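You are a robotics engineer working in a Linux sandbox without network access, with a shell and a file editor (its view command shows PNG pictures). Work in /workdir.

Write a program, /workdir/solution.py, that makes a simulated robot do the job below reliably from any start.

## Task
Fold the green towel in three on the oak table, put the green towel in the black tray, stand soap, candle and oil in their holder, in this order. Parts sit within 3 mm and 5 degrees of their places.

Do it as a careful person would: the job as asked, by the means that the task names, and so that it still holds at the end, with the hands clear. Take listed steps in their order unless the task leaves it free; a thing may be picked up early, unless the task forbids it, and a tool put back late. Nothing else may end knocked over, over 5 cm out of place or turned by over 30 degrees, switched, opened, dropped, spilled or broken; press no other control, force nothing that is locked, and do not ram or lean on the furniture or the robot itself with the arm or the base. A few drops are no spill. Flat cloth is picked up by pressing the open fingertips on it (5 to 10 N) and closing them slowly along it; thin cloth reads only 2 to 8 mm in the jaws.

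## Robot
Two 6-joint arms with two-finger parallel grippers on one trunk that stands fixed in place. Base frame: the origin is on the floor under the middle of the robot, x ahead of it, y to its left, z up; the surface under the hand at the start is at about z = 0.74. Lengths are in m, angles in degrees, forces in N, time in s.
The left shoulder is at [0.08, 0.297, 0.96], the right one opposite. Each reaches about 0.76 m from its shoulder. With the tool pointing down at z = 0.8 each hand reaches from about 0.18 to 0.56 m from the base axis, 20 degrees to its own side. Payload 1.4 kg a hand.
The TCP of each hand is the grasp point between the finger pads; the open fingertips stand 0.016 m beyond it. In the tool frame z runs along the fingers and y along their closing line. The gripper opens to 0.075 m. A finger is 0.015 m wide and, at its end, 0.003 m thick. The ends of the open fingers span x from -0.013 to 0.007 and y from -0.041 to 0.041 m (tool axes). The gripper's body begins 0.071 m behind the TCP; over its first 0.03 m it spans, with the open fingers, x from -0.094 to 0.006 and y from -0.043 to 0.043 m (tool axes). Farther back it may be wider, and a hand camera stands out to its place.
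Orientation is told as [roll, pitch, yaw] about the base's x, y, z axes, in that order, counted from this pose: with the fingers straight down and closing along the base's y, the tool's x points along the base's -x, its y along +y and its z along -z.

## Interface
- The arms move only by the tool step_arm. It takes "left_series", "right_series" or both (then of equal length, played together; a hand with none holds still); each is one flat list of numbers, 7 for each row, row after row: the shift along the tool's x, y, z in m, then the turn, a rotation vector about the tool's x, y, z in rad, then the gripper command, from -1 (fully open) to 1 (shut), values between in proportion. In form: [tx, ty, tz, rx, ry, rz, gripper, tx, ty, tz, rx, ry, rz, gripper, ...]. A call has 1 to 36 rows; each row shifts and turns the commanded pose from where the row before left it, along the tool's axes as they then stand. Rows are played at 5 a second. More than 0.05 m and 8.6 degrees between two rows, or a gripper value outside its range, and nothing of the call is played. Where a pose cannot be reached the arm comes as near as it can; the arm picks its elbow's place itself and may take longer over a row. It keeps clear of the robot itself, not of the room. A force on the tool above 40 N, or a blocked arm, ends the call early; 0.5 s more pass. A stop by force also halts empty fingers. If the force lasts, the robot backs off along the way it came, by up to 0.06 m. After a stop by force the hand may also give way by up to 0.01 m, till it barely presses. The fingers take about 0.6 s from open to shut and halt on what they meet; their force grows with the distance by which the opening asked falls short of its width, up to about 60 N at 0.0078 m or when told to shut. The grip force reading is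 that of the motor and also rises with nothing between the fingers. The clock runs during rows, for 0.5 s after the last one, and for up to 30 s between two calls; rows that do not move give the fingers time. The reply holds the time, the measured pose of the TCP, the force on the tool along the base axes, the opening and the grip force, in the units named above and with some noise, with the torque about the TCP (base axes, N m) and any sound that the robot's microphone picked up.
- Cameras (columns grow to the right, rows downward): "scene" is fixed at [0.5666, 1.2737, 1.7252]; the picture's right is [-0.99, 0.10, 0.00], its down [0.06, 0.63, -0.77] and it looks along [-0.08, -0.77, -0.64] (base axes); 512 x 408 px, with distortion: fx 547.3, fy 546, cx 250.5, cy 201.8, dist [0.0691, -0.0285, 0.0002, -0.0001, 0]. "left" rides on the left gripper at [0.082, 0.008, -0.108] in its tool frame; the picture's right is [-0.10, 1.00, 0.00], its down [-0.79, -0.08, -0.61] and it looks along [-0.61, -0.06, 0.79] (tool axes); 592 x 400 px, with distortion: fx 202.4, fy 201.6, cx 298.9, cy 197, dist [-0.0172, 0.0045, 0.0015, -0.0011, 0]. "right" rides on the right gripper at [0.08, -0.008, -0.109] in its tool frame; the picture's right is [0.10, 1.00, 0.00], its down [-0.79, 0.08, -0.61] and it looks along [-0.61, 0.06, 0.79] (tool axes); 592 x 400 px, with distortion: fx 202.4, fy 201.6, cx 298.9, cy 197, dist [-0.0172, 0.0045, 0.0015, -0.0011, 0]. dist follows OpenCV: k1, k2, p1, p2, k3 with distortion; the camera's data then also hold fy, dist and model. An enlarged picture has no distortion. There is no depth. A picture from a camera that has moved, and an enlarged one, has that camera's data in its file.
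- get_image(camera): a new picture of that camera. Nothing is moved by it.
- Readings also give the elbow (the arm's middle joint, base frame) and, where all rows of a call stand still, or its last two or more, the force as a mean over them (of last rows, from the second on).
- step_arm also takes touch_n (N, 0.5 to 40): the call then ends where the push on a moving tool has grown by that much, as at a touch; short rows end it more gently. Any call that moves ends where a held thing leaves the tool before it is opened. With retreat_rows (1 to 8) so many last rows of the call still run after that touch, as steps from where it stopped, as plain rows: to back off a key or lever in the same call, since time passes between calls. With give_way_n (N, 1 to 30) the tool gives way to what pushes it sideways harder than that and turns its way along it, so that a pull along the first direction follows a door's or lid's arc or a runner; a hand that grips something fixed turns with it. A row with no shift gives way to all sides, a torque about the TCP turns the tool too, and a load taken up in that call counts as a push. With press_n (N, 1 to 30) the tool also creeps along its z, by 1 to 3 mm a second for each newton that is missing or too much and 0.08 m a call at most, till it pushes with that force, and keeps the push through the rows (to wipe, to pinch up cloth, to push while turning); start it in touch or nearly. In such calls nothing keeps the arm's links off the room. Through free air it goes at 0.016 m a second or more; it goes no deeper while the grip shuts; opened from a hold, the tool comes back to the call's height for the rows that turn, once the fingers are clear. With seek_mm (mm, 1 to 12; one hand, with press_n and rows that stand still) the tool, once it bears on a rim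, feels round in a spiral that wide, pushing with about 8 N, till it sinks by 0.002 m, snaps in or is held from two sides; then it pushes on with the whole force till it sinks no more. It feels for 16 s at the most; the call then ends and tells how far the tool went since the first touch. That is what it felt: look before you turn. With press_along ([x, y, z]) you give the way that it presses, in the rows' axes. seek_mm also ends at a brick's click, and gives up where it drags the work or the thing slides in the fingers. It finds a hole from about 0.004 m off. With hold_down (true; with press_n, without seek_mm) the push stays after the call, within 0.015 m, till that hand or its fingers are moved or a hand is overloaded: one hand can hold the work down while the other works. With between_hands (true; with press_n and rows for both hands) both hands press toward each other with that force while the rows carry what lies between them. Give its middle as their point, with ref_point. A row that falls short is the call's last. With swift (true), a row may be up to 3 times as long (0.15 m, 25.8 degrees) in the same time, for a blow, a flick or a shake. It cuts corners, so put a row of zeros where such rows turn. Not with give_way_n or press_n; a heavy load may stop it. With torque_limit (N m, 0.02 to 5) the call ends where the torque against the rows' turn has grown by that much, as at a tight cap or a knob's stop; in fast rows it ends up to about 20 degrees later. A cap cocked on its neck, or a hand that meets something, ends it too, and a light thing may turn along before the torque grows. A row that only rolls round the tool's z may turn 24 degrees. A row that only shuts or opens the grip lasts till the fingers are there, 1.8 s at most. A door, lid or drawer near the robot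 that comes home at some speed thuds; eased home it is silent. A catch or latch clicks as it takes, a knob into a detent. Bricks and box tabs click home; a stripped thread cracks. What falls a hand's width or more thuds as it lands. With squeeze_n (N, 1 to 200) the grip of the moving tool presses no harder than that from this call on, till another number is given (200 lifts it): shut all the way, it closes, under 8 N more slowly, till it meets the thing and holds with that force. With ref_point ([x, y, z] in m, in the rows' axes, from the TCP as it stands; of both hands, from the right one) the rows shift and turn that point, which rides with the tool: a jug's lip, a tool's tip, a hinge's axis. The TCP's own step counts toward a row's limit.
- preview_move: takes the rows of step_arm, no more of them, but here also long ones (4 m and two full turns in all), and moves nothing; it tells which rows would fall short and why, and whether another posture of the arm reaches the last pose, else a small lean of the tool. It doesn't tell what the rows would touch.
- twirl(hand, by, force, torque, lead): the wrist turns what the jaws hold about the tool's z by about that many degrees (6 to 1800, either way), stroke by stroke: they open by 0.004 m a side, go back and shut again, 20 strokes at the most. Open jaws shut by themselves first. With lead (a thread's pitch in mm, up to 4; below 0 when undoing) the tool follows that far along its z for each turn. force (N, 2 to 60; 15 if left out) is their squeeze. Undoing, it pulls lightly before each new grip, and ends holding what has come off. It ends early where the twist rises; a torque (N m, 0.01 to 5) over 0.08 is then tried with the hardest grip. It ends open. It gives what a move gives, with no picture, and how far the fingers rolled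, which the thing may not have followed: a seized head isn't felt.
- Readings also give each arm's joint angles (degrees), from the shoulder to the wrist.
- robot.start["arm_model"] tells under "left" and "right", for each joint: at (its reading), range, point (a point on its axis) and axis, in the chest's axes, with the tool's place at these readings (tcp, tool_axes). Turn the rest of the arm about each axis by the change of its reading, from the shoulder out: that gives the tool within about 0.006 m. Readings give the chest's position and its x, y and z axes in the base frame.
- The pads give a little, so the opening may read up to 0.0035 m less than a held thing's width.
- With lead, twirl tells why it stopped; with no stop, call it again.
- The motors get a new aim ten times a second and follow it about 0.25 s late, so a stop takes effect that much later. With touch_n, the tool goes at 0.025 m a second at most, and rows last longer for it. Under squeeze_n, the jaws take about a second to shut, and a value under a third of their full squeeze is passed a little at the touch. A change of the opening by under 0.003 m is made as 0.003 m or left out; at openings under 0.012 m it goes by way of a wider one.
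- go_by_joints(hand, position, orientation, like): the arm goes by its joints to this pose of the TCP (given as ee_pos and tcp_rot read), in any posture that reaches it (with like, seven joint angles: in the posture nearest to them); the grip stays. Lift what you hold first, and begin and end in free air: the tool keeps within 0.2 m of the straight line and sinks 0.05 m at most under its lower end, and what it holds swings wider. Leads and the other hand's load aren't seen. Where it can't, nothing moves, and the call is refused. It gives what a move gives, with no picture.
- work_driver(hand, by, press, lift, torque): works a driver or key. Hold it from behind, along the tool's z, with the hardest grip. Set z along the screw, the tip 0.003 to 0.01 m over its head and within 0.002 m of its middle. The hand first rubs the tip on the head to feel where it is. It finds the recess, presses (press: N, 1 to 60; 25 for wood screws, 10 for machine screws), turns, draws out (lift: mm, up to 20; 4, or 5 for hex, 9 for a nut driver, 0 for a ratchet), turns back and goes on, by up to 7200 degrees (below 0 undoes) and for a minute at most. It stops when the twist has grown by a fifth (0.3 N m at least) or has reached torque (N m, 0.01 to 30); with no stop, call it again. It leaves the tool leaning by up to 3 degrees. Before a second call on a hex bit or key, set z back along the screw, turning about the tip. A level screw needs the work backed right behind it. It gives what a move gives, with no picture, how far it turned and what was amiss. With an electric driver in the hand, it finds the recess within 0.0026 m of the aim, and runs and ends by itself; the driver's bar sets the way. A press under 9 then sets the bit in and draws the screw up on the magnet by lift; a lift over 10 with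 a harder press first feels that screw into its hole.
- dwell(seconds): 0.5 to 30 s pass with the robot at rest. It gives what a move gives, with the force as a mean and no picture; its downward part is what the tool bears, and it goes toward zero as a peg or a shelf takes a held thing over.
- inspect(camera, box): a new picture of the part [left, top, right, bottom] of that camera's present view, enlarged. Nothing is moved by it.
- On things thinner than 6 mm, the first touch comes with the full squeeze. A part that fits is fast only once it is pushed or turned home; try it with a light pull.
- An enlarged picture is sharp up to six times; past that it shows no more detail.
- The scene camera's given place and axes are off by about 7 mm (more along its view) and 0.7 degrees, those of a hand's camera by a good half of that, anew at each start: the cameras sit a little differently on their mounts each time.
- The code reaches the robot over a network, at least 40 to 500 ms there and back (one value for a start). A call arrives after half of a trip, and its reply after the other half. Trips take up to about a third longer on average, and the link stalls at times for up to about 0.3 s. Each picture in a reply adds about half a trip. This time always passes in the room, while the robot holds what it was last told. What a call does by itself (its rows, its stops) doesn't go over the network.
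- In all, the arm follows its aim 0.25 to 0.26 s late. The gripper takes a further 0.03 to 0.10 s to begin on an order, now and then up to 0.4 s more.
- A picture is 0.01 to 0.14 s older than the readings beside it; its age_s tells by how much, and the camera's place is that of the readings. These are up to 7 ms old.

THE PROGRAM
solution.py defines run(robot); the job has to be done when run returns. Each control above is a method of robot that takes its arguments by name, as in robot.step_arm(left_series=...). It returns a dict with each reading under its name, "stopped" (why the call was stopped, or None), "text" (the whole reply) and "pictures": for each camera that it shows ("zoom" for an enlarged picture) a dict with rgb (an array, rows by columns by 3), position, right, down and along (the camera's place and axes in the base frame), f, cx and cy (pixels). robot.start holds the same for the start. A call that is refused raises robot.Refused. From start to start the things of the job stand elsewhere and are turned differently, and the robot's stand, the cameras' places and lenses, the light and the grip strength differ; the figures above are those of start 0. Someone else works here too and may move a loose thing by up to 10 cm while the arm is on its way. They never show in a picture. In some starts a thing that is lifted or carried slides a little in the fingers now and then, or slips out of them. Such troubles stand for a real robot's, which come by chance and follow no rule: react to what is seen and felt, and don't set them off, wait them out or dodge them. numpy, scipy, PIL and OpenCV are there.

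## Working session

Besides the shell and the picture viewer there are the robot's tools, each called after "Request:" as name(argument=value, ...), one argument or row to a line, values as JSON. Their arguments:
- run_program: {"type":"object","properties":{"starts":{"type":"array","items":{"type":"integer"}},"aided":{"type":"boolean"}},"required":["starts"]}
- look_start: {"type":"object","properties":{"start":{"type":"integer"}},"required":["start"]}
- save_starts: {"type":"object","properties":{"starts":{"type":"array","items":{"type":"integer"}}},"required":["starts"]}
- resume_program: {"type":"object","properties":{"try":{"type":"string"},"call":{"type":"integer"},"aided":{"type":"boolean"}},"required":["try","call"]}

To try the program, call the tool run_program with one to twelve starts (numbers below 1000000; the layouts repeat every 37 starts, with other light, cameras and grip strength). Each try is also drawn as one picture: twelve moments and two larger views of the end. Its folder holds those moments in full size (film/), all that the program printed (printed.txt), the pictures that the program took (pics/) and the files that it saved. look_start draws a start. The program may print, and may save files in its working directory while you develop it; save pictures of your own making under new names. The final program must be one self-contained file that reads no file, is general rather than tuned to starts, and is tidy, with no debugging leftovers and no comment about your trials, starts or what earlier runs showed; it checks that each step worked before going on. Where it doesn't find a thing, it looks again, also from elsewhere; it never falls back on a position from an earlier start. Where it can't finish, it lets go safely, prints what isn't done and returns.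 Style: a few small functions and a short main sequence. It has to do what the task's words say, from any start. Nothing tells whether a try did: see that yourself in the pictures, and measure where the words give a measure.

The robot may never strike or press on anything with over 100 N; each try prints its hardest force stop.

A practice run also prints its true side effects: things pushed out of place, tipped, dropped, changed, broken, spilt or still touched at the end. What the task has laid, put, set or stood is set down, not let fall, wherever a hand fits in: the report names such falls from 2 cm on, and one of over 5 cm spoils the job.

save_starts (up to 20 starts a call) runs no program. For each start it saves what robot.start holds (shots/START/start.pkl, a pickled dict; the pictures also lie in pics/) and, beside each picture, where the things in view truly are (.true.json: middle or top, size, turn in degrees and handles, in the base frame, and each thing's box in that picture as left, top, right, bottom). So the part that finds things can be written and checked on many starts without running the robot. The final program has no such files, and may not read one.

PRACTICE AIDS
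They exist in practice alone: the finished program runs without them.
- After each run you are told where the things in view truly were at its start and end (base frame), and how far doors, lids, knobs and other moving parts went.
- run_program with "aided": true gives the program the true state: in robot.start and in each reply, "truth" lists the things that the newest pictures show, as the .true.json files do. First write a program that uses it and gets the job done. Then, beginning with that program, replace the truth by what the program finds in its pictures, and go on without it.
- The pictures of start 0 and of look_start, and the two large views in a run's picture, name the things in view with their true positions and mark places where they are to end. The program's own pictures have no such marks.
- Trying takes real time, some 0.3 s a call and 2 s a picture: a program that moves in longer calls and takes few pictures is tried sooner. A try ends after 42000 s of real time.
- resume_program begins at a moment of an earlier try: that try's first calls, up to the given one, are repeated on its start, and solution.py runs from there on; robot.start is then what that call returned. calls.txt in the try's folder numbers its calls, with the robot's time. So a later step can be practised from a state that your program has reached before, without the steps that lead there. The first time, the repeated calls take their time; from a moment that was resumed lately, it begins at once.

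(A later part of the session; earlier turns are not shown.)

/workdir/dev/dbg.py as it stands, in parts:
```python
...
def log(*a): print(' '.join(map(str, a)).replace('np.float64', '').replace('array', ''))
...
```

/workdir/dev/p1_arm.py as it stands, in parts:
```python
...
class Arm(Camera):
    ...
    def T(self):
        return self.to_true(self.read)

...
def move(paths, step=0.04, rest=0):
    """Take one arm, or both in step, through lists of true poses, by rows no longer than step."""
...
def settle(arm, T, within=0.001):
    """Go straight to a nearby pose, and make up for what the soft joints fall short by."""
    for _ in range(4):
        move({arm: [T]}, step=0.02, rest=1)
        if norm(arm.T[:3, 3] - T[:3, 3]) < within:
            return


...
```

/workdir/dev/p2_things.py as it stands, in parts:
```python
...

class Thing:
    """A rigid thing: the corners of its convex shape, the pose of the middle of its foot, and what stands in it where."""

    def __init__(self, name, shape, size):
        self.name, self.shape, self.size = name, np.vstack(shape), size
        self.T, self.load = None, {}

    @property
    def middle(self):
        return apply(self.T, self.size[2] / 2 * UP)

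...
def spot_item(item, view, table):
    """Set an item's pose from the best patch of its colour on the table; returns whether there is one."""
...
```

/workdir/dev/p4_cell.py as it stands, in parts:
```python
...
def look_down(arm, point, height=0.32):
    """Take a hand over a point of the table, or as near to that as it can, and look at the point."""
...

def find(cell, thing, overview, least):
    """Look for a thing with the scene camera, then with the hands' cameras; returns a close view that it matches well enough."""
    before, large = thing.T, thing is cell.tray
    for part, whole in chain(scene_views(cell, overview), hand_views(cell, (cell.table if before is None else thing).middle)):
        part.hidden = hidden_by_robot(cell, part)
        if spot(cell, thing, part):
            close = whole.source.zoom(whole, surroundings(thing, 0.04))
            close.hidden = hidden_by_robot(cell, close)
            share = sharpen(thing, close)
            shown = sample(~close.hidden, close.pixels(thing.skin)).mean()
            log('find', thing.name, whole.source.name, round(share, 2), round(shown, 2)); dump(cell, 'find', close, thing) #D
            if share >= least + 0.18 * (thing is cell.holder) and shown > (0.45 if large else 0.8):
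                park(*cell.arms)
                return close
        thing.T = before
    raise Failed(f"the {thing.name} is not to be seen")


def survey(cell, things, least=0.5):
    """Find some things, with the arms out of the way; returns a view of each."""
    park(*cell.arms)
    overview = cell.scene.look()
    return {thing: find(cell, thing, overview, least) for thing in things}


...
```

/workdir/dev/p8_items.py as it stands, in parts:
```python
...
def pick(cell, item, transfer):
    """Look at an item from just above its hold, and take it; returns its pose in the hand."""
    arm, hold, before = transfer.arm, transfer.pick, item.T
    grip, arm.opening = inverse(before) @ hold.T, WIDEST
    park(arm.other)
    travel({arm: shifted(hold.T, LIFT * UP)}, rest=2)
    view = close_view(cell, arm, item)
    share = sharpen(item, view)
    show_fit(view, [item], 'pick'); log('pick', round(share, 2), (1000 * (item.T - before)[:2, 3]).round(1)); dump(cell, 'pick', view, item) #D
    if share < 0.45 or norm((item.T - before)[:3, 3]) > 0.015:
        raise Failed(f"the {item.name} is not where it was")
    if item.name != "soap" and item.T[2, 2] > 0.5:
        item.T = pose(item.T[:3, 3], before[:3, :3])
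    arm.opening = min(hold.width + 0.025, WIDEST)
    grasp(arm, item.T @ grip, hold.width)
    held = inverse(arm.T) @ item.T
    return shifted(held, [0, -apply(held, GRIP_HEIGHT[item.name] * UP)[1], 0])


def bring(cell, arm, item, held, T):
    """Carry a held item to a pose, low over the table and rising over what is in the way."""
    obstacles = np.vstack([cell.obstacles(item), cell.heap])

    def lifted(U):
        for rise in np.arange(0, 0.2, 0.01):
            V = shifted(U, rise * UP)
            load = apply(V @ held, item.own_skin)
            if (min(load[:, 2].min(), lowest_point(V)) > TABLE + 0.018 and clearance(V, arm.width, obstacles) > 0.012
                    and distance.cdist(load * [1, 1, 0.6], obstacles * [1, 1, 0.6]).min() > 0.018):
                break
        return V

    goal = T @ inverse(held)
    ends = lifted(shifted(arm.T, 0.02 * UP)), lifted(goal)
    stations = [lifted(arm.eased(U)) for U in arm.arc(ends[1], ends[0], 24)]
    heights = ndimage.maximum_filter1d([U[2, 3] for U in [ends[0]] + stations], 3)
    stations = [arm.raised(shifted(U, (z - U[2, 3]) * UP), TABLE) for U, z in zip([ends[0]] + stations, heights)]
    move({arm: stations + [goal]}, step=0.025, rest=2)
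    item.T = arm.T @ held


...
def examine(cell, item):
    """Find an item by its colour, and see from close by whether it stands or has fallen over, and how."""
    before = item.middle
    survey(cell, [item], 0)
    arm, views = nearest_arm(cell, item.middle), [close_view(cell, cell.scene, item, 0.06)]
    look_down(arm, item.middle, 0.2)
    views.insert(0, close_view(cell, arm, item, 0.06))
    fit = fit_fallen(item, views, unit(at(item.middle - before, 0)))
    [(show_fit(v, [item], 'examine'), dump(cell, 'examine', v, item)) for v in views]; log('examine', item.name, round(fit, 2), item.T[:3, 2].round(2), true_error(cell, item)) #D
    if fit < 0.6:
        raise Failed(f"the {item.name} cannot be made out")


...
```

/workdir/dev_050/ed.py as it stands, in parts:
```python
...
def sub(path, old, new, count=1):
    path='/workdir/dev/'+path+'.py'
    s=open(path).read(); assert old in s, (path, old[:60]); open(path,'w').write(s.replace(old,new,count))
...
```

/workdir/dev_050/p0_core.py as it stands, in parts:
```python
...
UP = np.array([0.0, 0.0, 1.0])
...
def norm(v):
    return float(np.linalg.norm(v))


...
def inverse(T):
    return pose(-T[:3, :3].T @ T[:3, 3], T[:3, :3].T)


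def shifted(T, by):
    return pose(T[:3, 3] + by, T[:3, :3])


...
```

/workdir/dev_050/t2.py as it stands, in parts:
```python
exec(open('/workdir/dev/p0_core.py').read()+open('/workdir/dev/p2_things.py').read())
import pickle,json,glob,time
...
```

View /workdir/tmp/a.png

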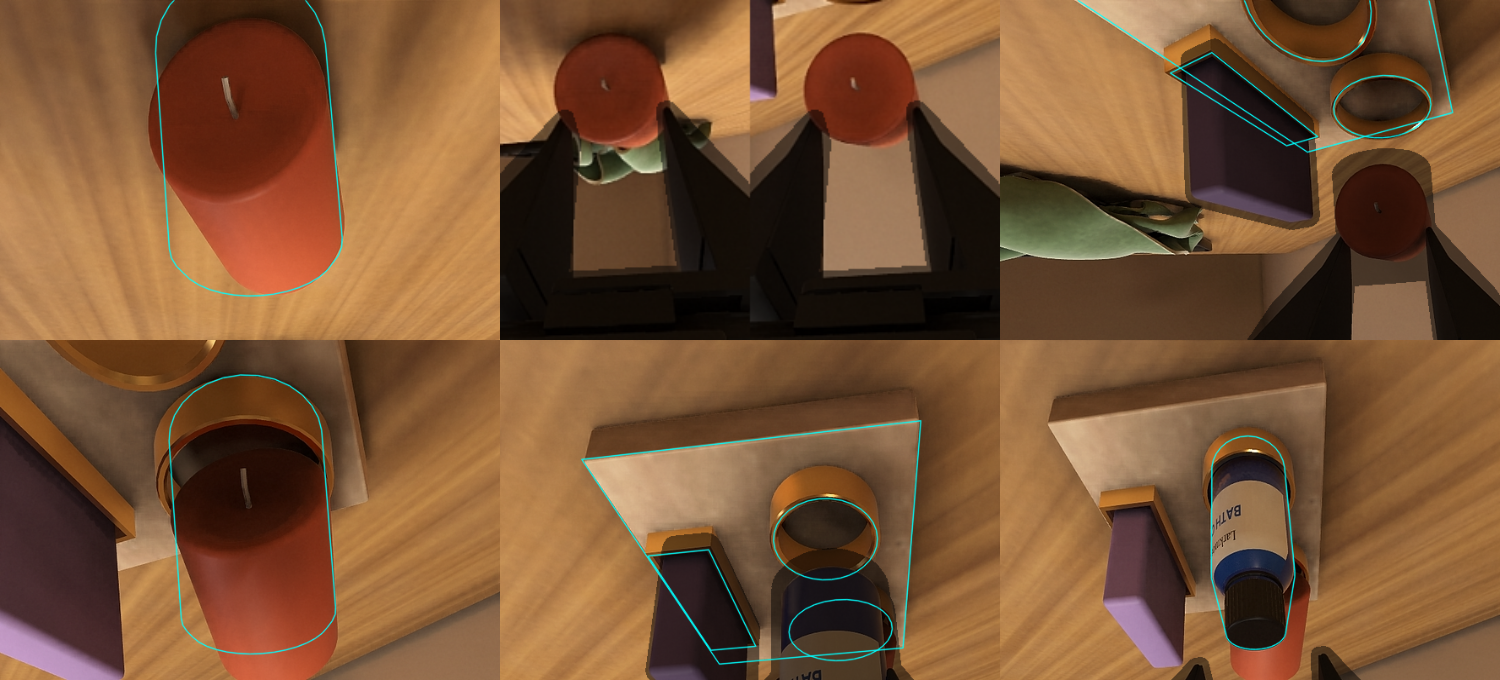

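```bash
cd /workdir; grep -E '^(find candle|pick|PLAN|ASIDE)' runs/055_start4/log.txt; python - <<'E'
import glob,re,collections
import numpy as np
d=collections.defaultdict(list); f=collections.defaultdict(list); s=collections.defaultdict(list)
for p in sorted(glob.glob('runs/0[3-5]*_start*/log.txt')):
    if int(p[5:8])<36: continue
    name=None
    for l in open(p):
        if l.startswith(('PLAN','ASIDE','LAY')): name=l.split()[1]
        if l.startswith('pick') and name: d[name].append((float(l.split()[1]),p[5:-8]))
        if l.startswith('find') and l.split()[2]=='scene' and float(l.split()[4])>0.8: f[l.split()[1]].append((float(l.split()[3]),p[5:-8]))
        if l.startswith('SEATED'): s[name].append((float(l.split()[2]),l.split()[1],p[5:-8]))
for D in (d,f,s):
  for k,v in D.items():
    v.sort(); print(k,len(v),np.percentile([x[0] for x in v],[2,5,10,50]).round(2),v[:9])
  print()
E
```

```text
find candle scene 1.0 1.0
find candle scene 1.0 1.0
pick 1.0 [ 0.7 -0.4]
find candle scene 0.25 1.0
find candle scene 0.27 1.0
find candle scene 0.25 1.0
find candle scene 0.29 1.0
find candle left 0.27 1.0
find candle left 0.51 1.0
PLAN soap left tilt 35 0.018 2.19
pick 1.0 [ 1.1 -0.8]
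find candle scene 0.27 1.0
find candle scene 0.28 1.0
find candle scene 0.25 1.0
find candle scene 0.28 1.0
find candle left 0.26 1.0
find candle left 0.51 1.0
PLAN candle left tilt 50 0.046 3.76
pick 0.51 [-2.4  9.4]
ASIDE oil left [0.226 0.203] [0.37 0.05] tilt 0
pick 0.74 [ 1.9 -2.4]
PLAN oil left tilt 30 0.033 1.87
pick 0.85 [-0.3  0.4]Traceback (most recent call last):
  File "<stdin>", line 10, in <module>
IndexError: list index out of range
```

```bash
cd /workdir; ls runs/055_start14/ | grep -E 'pick|examine' | tr '\n' ' '; grep -E '^(pick|ASIDE|PLAN)' runs/055_start14/log.txt runs/055_start2/log.txt -h; ls runs/055_start2/ | grep -E 'pick|examine' | tr '\n' ' '
```

```text
dbg_01_pick.png dbg_02_examine.png dbg_03_examine.png dbg_04_examine.png dbg_05_examine.png dbg_06_examine.png dbg_07_examine.png dbg_08_pick.png dbg_12_examine.png dbg_13_examine.png dbg_14_examine.png dbg_15_examine.png dbg_16_pick.png dbg_20_examine.png dbg_21_examine.png dbg_22_pick.png dbg_23_pick.png dbg_24_pick.png dbg_25_examine.png dbg_26_examine.png dbg_27_pick.png dbg_28_pick.png dbg_29_pick.png dbg_30_examine.png dbg_31_examine.png dbg_32_pick.png dbg_33_pick.png dbg_34_pick.png dbg_35_examine.png dbg_36_examine.png dbg_37_pick.png dbg_38_pick.png dbg_39_pick.png pick 0.73 [ 1.2 -2. ]
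PLAN soap right tilt 5 0.018 0.65
pick 1.0 [0.1 1. ]
PLAN candle right tilt 5 0.046 0.67
pick 1.0 [ 0.7 -0.7]
ASIDE oil right [ 0.243 -0.085] [ 0.379 -0.064] tilt 0
pick 0.59 [3.3 0.8]
ASIDE oil right [ 0.378 -0.067] [ 0.4 -0.1] tilt 45
pick 0.56 [-0.3  3.7]
PLAN oil left tilt 20 0.033 0.9
pick 0.23 [-2.8 -5.8]
ASIDE oil right [ 0.378 -0.098] [ 0.379 -0.064] tilt 0
pick 0.57 [ 3.8 -0.5]
ASIDE oil right [ 0.378 -0.064] [ 0.4 -0.1] tilt 45
pick 0.62 [-1.7  1.8]
PLAN oil left tilt 20 0.033 1.0
pick 0.25 [-4.1 -4. ]
ASIDE oil right [ 0.383 -0.099] [ 0.379 -0.064] tilt 0
pick 0.63 [ 3.3 -0. ]
ASIDE oil right [ 0.378 -0.064] [ 0.4 -0.1] tilt 45
pick 0.54 [-0.5  2. ]
PLAN oil left tilt 20 0.033 0.92
pick 0.22 [ 5.1 -2.9]
ASIDE oil right [ 0.389 -0.093] [ 0.379 -0.064] tilt 0
pick 0.62 [ 6.4 -1.7]
ASIDE oil right [ 0.377 -0.065] [ 0.4 -0.1] tilt 45
pick 0.6 [-0.7  2. ]
PLAN oil left tilt 20 0.033 1.02
pick 0.19 [-2.9 -6.2]
pick 0.74 [-1.8 -4.5]
PLAN soap left tilt 0 0.018 0.44
pick 1.0 [-0.7 -0.3]
PLAN soap left tilt 0 0.018 0.44
pick 1.0 [-0.8 -0.2]
PLAN candle left tilt 0 0.046 0.63
pick 1.0 [0.1 1.1]
ASIDE oil left [0.288 0.007] [0.37 0.05] tilt 0
pick 0.52 [4.7 3.3]
ASIDE oil left [0.37 0.05] [0.34 0.02] tilt 45
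pick 0.49 [1.8 3.9]
PLAN oil left tilt 10 0.033 0.88
pick 0.32 [-3.  -7.2]
dbg_01_pick.png dbg_02_examine.png dbg_03_examine.png dbg_04_examine.png dbg_05_examine.png dbg_06_examine.png dbg_07_examine.png dbg_08_pick.png dbg_10_examine.png dbg_11_examine.png dbg_12_examine.png dbg_13_examine.png dbg_14_examine.png dbg_15_examine.png dbg_16_pick.png dbg_20_examine.png dbg_21_examine.png dbg_22_examine.png dbg_23_examine.png dbg_24_pick.png dbg_28_examine.png dbg_29_examine.png dbg_30_pick.png dbg_31_pick.png dbg_32_pick.png dbg_33_examine.png dbg_34_examine.png dbg_35_examine.png dbg_36_examine.png dbg_37_examine.png dbg_38_examine.png 
```

```bash
cd /workdir; python - <<'E'
import glob,re,collections
import numpy as np
d=collections.defaultdict(list); f=collections.defaultdict(list); s=collections.defaultdict(list)
for p in sorted(glob.glob('runs/0[3-5]*_start*/log.txt')):
    if int(p[5:8])<37: continue
    name=None
    for l in open(p):
      try:
        if l.startswith(('PLAN','ASIDE','LAY')): name=l.split()[1]
        if l.startswith('pick') and name and int(p[5:8])<55: d[name].append((float(l.split()[1]),p[5:-8]))
        if l.startswith('find') and l.split()[2]=='scene' and float(l.split()[4])>0.8 and int(p[5:8])<55: f[l.split()[1]].append((float(l.split()[3]),p[5:-8]))
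        if l.startswith('SEATED'): s[name].append((float(l.split()[2]),l.split()[1],p[5:-8]))
      except Exception: pass
for D in (d,f,s):
  for k,v in D.items():
    v.sort(); print(k,len(v),np.percentile([x[0] for x in v],[2,5,10,50]).round(2),v[:7])
  print()
E
python - <<'E'
import cv2, numpy as np
ims=[cv2.imread(f'/workdir/runs/055_start14/dbg_{n}.png') for n in ('20_examine','22_pick','23_pick','24_pick','25_examine')]+[cv2.imread(f'/workdir/runs/055_start2/dbg_{n}.png') for n in ('31_pick','32_pick','33_examine','34_examine')]
ims=[cv2.resize(i,(450,305)) for i in ims]
cv2.imwrite('/workdir/tmp/a.png',np.vstack([np.hstack(ims[:3]),np.hstack(ims[3:6]),np.hstack(ims[6:])]))
E
grep -A14 'ASIDE oil right \[ 0.378 -0.067' runs/055_start14/log.txt | cut -c1-200
```

```text
oil 113 [0.52 0.63 0.65 0.78] [(0.42, '037_start4'), (0.43, '038_start21'), (0.5, '051_start304'), (0.57, '040_start22'), (0.62, '037_start4'), (0.62, '049_start301'), (0.63, '040_start2')]
soap 146 [0.49 0.68 0.95 1.  ] [(0.0, '050_start304'), (0.0, '050_start304'), (0.4, '050_start304'), (0.5, '050_start304'), (0.59, '038_start18'), (0.63, '037_start4'), (0.64, '050_start304')]
candle 200 [0.06 0.17 0.87 1.  ] [(0.0, '043_start55'), (0.04, '040_start35'), (0.05, '040_start2'), (0.06, '050_start204'), (0.06, '052_start45'), (0.08, '049_start204'), (0.08, '054_start8')]

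tray 64 [0.74 0.76 0.77 0.99] [(0.65, '050_start200'), (0.74, '051_start8'), (0.75, '051_start8'), (0.76, '051_start8'), (0.76, '052_start82'), (0.76, '053_start8'), (0.76, '054_start8')]
soap 90 [0.52 0.64 0.7  0.88] [(0.43, '050_start304'), (0.43, '050_start304'), (0.54, '050_start304'), (0.59, '049_start300'), (0.64, '050_start305'), (0.65, '050_start305'), (0.65, '054_start305')]
candle 145 [0.74 0.82 0.94 1.  ] [(0.42, '054_start156'), (0.42, '054_start156'), (0.74, '049_start301'), (0.74, '054_start8'), (0.78, '054_start8'), (0.81, '050_start200'), (0.82, '050_start304')]
oil 218 [0.34 0.48 0.68 0.77] [(0.31, '050_start304'), (0.33, '050_start304'), (0.34, '050_start304'), (0.34, '050_start304'), (0.34, '050_start304'), (0.34, '050_start304'), (0.34, '050_start304')]
holder 242 [0.32 0.49 0.78 0.86] [(0.18, '051_start204'), (0.21, '051_start204'), (0.3, '049_start209'), (0.3, '049_start209'), (0.3, '049_start65'), (0.32, '049_start209'), (0.38, '049_start209')]

soap 97 [0.79 0.88 0.9  0.97] [(0.5, '1.0', '038_start2'), (0.7, '1.0', '040_start7'), (0.8, '1.0', '040_start31'), (0.86, 'left', '049_start201'), (0.86, 'left', '051_start8'), (0.88, 'left', '055_start10'), (0.89, 'left', '049_start5319')]
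candle 96 [0.85 0.94 0.96 0.99] [(0.8, '0.62', '038_start6'), (0.84, 'scene', '043_start54'), (0.85, 'left', '055_start4'), (0.9, 'left', '043_start63'), (0.92, 'left', '052_start119'), (0.94, 'left', '043_start54'), (0.94, 'left', '053_start82')]
oil 102 [0.41 0.46 0.6  0.94] [(0.26, 'scene', '043_start62'), (0.35, 'scene', '043_start63'), (0.41, 'scene', '043_start39'), (0.44, 'left', '043_start46'), (0.45, 'left', '043_start62'), (0.46, 'scene', '043_start54'), (0.48, 'scene', '043_start46')]

ASIDE oil right [ 0.378 -0.067] [ 0.4 -0.1] tilt 45
  #238 t=338/320 R11 [ 0.405 -0.112  0.831] w74.9 F[0 0 2]    
pick 0.56 [-0.3  3.7]
  #241 t=340/322 R4 [ 0.407 -0.105  0.768] w57.8 F[-1 -1  2]    
  #242 t=341/323 R2 [ 0.407 -0.105  0.766] w57.4 F[ 6 -1 11]    
  #243 t=342/323 R2 [ 0.406 -0.106  0.766] w57.3 F[ 7  1 16]    
  #244 t=343/324 R2 [ 0.406 -0.105  0.765] w57.3 F[ 8 -2 22]    
  #245 t=344/324 R2 [ 0.405 -0.106  0.764] w57.3 F[ 7  0 26]    
  #246 t=346/326 R3 [ 0.402 -0.108  0.764] w31.7 F[ 6 -4 24] {'squeeze_n': 30}   
  #247 t=351/331 R18 [ 0.391 -0.093  0.791] w31.4 F[1 2 1]    
  #248 t=356/337 R22 [ 0.395 -0.093  0.788] w31.4 F[-1  0  9] {'press_n': 3, 'press_along': [0.7137292533742199, 0.029912933670031897, 0.6997826585998906]}   
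  #249 t=358/338 R3 [ 0.395 -0.093  0.788] w43.4 F[0 1 0] {'squeeze_n': 200}   
  #250 t=359/339 R4 [ 0.393 -0.097  0.85 ] w43.4 F[ 0  0 -2]    
PLAN oil left tilt 20 0.033 0.9
  #251 t=364/343 R19 [ 0.016 -0.543  1.034] w43.4 F[-1 -3  2]    
```

View /workdir/tmp/a.png

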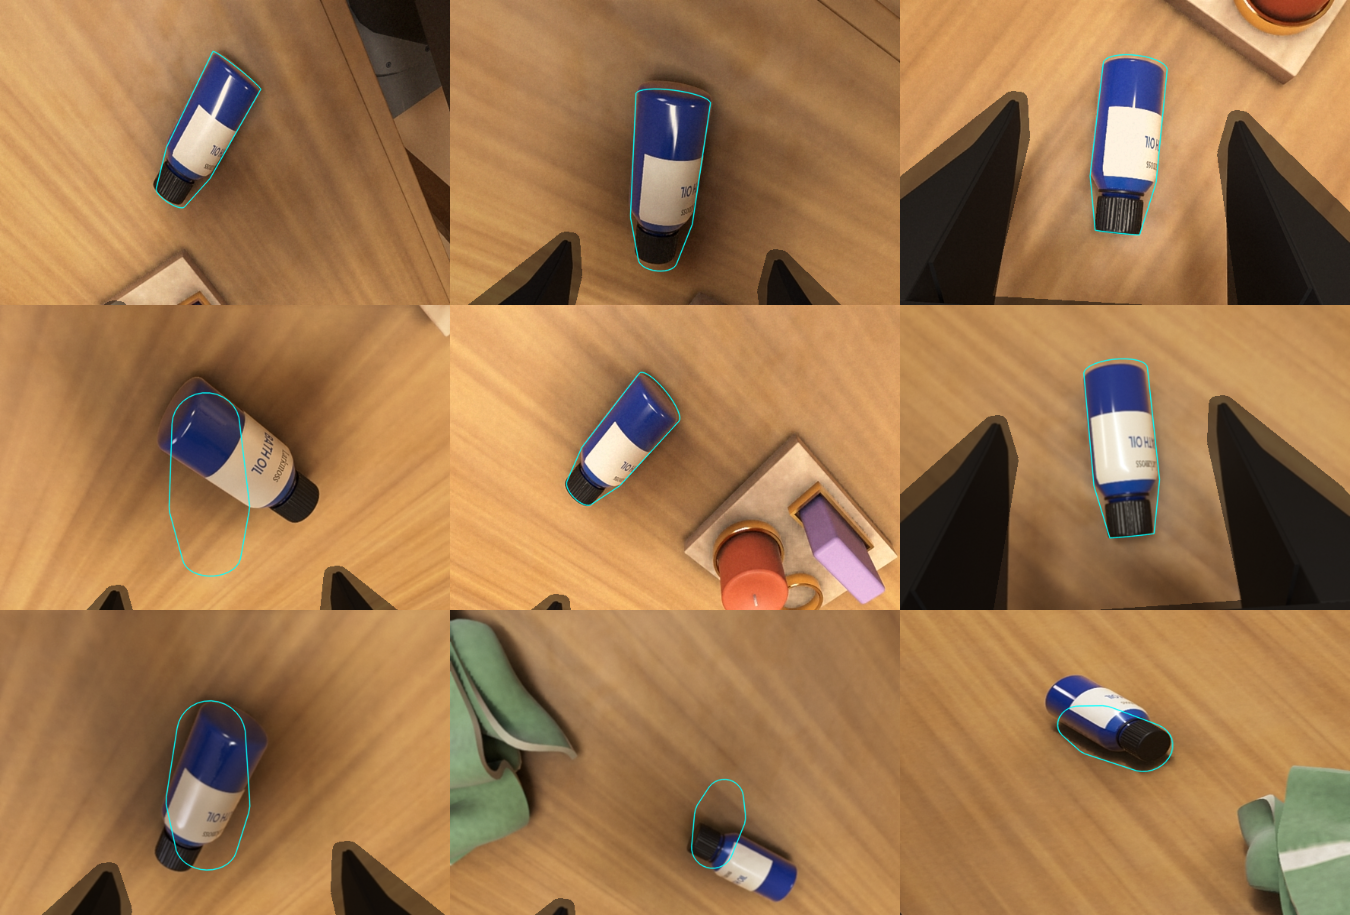

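```bash
cd /workdir; for s in 5 11 2; do echo == $s; grep -A12 -E 'ASIDE oil.*tilt [3-9][0-9]' runs/055_start$s/log.txt | cut -c1-90; done; echo; grep -A8 -E 'ASIDE soap.*tilt 50' runs/055_start6/log.txt | cut -c1-120; python - <<'E'
import glob
for p in sorted(glob.glob('runs/0[3-5]*_start*/log.txt')):
    if int(p[5:8])<37: continue
    name=None
    for l in open(p):
      try:
        if l.startswith(('PLAN','ASIDE','LAY')): name=l.split()[1]
        if l.startswith('pick') and name in('soap','candle') and 0.3<float(l.split()[1])<0.9: print(p[5:-8],name,l.strip(), end='; ')
      except Exception: pass
E
```

```text
== 5
ASIDE oil right [ 0.326 -0.048] [ 0.34 -0.01] tilt 60
  #252 t=449/486 R32 [0.314 0.006 0.833] w75.0 F[-1  0  0]    
pick 0.55 [-0.1 -2.9]
  #255 t=452/489 R4 [0.314 0.007 0.768] w58.0 F[-2 -3  2]    
  #256 t=453/490 R2 [0.312 0.004 0.761] w58.0 F[ 1  5 -1]    
  #257 t=454/491 R2 [0.313 0.005 0.762] w58.0 F[ 0 -2  0]    
  #258 t=457/494 R3 [0.314 0.006 0.763] w31.6 F[ 0 -1  0] {'squeeze_n': 30}   
  #259 t=462/500 R22 [ 0.335 -0.003  0.814] w31.6 F[ 1  1 -2]    
  #260 t=468/506 R22 [ 0.339 -0.001  0.796] w31.6 F[-3 -3  9] {'press_n': 3, 'press_along'
  #261 t=469/508 R3 [ 0.337 -0.001  0.791] w43.1 F[ 0 -1  1] {'squeeze_n': 200}   
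  #262 t=471/509 R4 [ 0.337 -0.003  0.859] w43.1 F[ 0  0 -2]    
PLAN oil right tilt 45 0.033 3.84
  #263 t=475/512 R15 [ 0.353 -0.009  0.871] w75.0 F[-4 -2  0]    
== 11
ASIDE oil right [0.39  0.124] [0.4  0.08] tilt 45
  #156 t=261/236 R32 [0.421 0.08  0.834] w74.7 F[-3 -3  0]    
pick 0.63 [-6.4  6.8]
  #159 t=264/238 R4 [0.415 0.085 0.769] w57.8 F[1 0 1]    
  #160 t=265/239 R2 [0.414 0.086 0.763] w57.8 F[-1 -1  1]    
  #161 t=268/241 R3 [0.413 0.086 0.762] w32.0 F[-2 -2  0] {'squeeze_n': 30}   
  #162 t=274/248 R29 [0.412 0.078 0.809] w32.0 F[-2 -1  0]    
  #163 t=280/253 R22 [0.412 0.079 0.783] w32.0 F[-3 -2  5] {'press_n': 3, 'press_along': [
  #164 t=282/254 R3 [0.413 0.078 0.776] w44.0 F[ 3  1 -2] {'squeeze_n': 200}   
  #165 t=283/255 R4 [0.413 0.077 0.845] w44.0 F[ 6  2 -2]    
PLAN oil left tilt 0 0.033 0.32
  #166 t=290/259 R25 [ 0.007 -0.544  1.04 ] w44.0 F[ 0 -2  3]    
  #167 t=295/262 L23 [0.415 0.057 0.857] w74.5 F[ 2 -1  0]    
== 2
ASIDE oil left [0.37 0.05] [0.34 0.02] tilt 45
  #303 t=542/586 L11 [0.323 0.006 0.835] w74.7 F[0 0 0]    
pick 0.49 [1.8 3.9]
  #306 t=544/589 L4 [0.327 0.007 0.768] w57.8 F[-1  0  4]    
  #307 t=546/590 L2 [0.326 0.006 0.768] w57.6 F[ 0  0 10]    
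  #308 t=547/591 L2 [0.327 0.007 0.767] w57.5 F[-1 -4 14]    
  #309 t=548/592 L2 [0.327 0.007 0.766] w57.3 F[ 0 -4 18]    
  #310 t=550/593 L2 [0.327 0.007 0.766] w57.3 F[-1 -2 21]    
  #311 t=552/595 L3 [0.326 0.009 0.767] w31.7 F[-3 -4 21] {'squeeze_n': 30}   
  #312 t=557/601 L18 [0.332 0.018 0.796] w31.6 F[0 0 0]    
  #313 t=562/606 L22 [0.332 0.014 0.794] w31.6 F[-1  2  7] {'press_n': 3, 'press_along': [
  #314 t=564/609 L3 [0.332 0.014 0.794] w43.6 F[ 2  0 -2] {'squeeze_n': 200}   
  #315 t=566/610 L4 [0.33  0.018 0.857] w43.6 F[ 1  0 -2]    

ASIDE soap left [0.418 0.416] [0.4  0.44] tilt 50
  #85 t=129/161 L27 [0.405 0.456 0.828] w74.6 F[-1  0  2]    
pick 1.0 [-0.4 -1.7]
  #88 t=131/163 L4 [0.412 0.452 0.769] w74.6 F[-3  2 16]    
  #89 t=132/164 L2 [0.409 0.45  0.765] w74.4 F[-7  5 27]    
  #90 t=133/165 L2 [0.408 0.449 0.761] w74.4 F[-5  4 32]    
  #91 t=134/167 L2 [0.408 0.449 0.76 ] w74.1 F[-8  4 38]    
  #92 t=136/168 L2 [0.413 0.444 0.769] w74.6 F[-3  0 10]  stopped in row 2 (left hand): the force on the tool passed its
Trouble: a move was stopped: stopped in row 2 (left hand): the force on the tool passed its limit at 42 N (the readings 
037_start4 soap pick 0.7 [-9.5  5.3]; 037_start4 soap pick 0.63 [12.5 -9.9]; 037_start4 soap pick 0.67 [-4.4  6.1]; 038_start18 soap pick 0.59 [ 18.5 -56.6]; 038_start18 soap pick 0.84 [ -5.1 -24.5]; 038_start18 soap pick 0.84 [ -5.  -24.5]; 038_start5 candle pick 0.37 [-11.1 -11.5]; 038_start9 candle pick 0.42 [-23.7  -4.7]; 040_start17 candle pick 0.79 [0.3 0.4]; 043_start46 soap pick 0.82 [-1.1  1.4]; 043_start61 candle pick 0.44 [-5.8 -9.9]; 049_start17 candle pick 0.87 [-1.7  1.1]; 050_start207 soap pick 0.88 [-0.4 -0.1]; 050_start304 soap pick 0.4 [ 4.8 10.2]; 050_start304 soap pick 0.64 [1.1 0.5]; 050_start304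 soap pick 0.5 [6.3 9.8]; 054_start156 candle pick 0.73 [-1.5  1.7]; 054_start193 candle pick 0.82 [ 0.1 -0.7]; 054_start193 candle pick 0.73 [ 0.1 -0.4]; 054_start193 candle pick 0.74 [-0.1 -1.3]; 055_start4 candle pick 0.51 [-2.4  9.4]; 055_start6 soap pick 0.63 [-0.7  1.7]; 
```

```bash
cd /workdir/dev; cat ed.py | head -40; python - <<'EOF'
from ed import *
sub('p1_arm.py','''    """Go straight to a nearby pose, and make up for what the soft joints fall short by."""
    for _ in range(4):
        move({arm: [T]}, step=0.02, rest=1)
        if norm(arm.T[:3, 3] - T[:3, 3]) < within:
            return
''','''    """Go straight to a nearby pose, and make up for what the soft joints fall short by, unless something is in the way."""
    gaps = [np.inf]
    for _ in range(4):
        move({arm: [T]}, step=0.02, rest=1)
        gaps.append(norm((arm.T - T)[:3, 3]))
        if not within < gaps[-1] < max(0.7 * gaps[-2], 0.003):
            return
''')
sub('p8_items.py','''    goal = T @ inverse(held)
    ends = lifted(shifted(arm.T, 0.02 * UP)), lifted(goal)
''','''    goal = T @ inverse(held)
    ends = lifted(shifted(arm.T, 0.02 * UP)), lifted(goal)
    move({arm: [shifted(arm.T, 0.015 * UP)]}, step=0.01)
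''')
sub('p8_items.py','''    look_down(arm, item.middle, 0.2)
''','''    spot_item(item, look_down(arm, item.middle, 0.2), cell.table)
''')
sub('p8_items.py','if share < 0.45 or norm','if share < LEAST_MATCH[item.name] - 0.05 or norm')
sub('p2_things.py','''

class Thing:''','''LEAST_MATCH = {"tray": 0.5, "holder": 0.68, "soap": 0.56, "candle": 0.66, "oil": 0.5}


class Thing:''')
sub('p4_cell.py','''def find(cell, thing, overview, least):''','''def find(cell, thing, overview, roughly):''')
sub('p4_cell.py','''if share >= least + 0.18 * (thing is cell.holder) and shown''','''if (roughly or share >= LEAST_MATCH[thing.name]) and shown''')
sub('p4_cell.py','''def survey(cell, things, least=0.5):''','''def survey(cell, things, roughly=False):''')
sub('p4_cell.py','''find(cell, thing, overview, least) for''','''find(cell, thing, overview, roughly) for''')
sub('p8_items.py','''survey(cell, [item], 0)''','''survey(cell, [item], roughly=True)''')
EOF
grep -n "survey(" *.py | grep -v "^t" | cut -c1-150; grep -n -B3 -A3 LEAST_MATCH p2_things.py
```

```text
import re
def sub(path, old, new, count=1):
    path='/workdir/dev/'+path+'.py'
    s=open(path).read(); assert old in s, (path, old[:60]); open(path,'w').write(s.replace(old,new,count))
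def redef(path, name, new):
    path='/workdir/dev/'+path+'.py'
    s=open(path).read(); m=re.search(r'^def %s\(.*?\n(?=\n\n|\Z)'%name, s, re.S|re.M); assert m,name
    open(path,'w').write(s[:m.start()]+new.strip('\n')+'\n'+s[m.end():] if new else s[:m.start()]+s[m.end()+2:])
p4_cell.py:134:def survey(cell, things, least=0.5):
p4_cell.py:149:    return {cell.table: view, **survey(cell, [cell.tray, cell.holder] + cell.items)}
p7_fold.py:187:    survey(cell, [cell.tray])
p7_fold.py:192:        survey(cell, [cell.tray])
p8_items.py:321:    survey(cell, [holder])
p8_items.py:330:    survey(cell, [item], 0)
p8_items.py:345:    survey(cell, ([] if closely else loose) + [cell.holder])
p9_main.py:52:            survey(cell, [thing])
x1.py:4:    views = survey(cell); report_things(cell)
x5.py:11:    survey(cell); save_state(cell, 'items')
x6.py:42:            survey(cell, ITEMS[ITEMS.index(n):])Traceback (most recent call last):
  File "<stdin>", line 2, in <module>
  File "/workdir/dev/ed.py", line 4, in sub
    s=open(path).read(); assert old in s, (path, old[:60]); open(path,'w').write(s.replace(old,new,count))
      ~~~~^^^^^^
FileNotFoundError: [Errno 2] No such file or directory: '/workdir/dev/p1_arm.py.py'
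```

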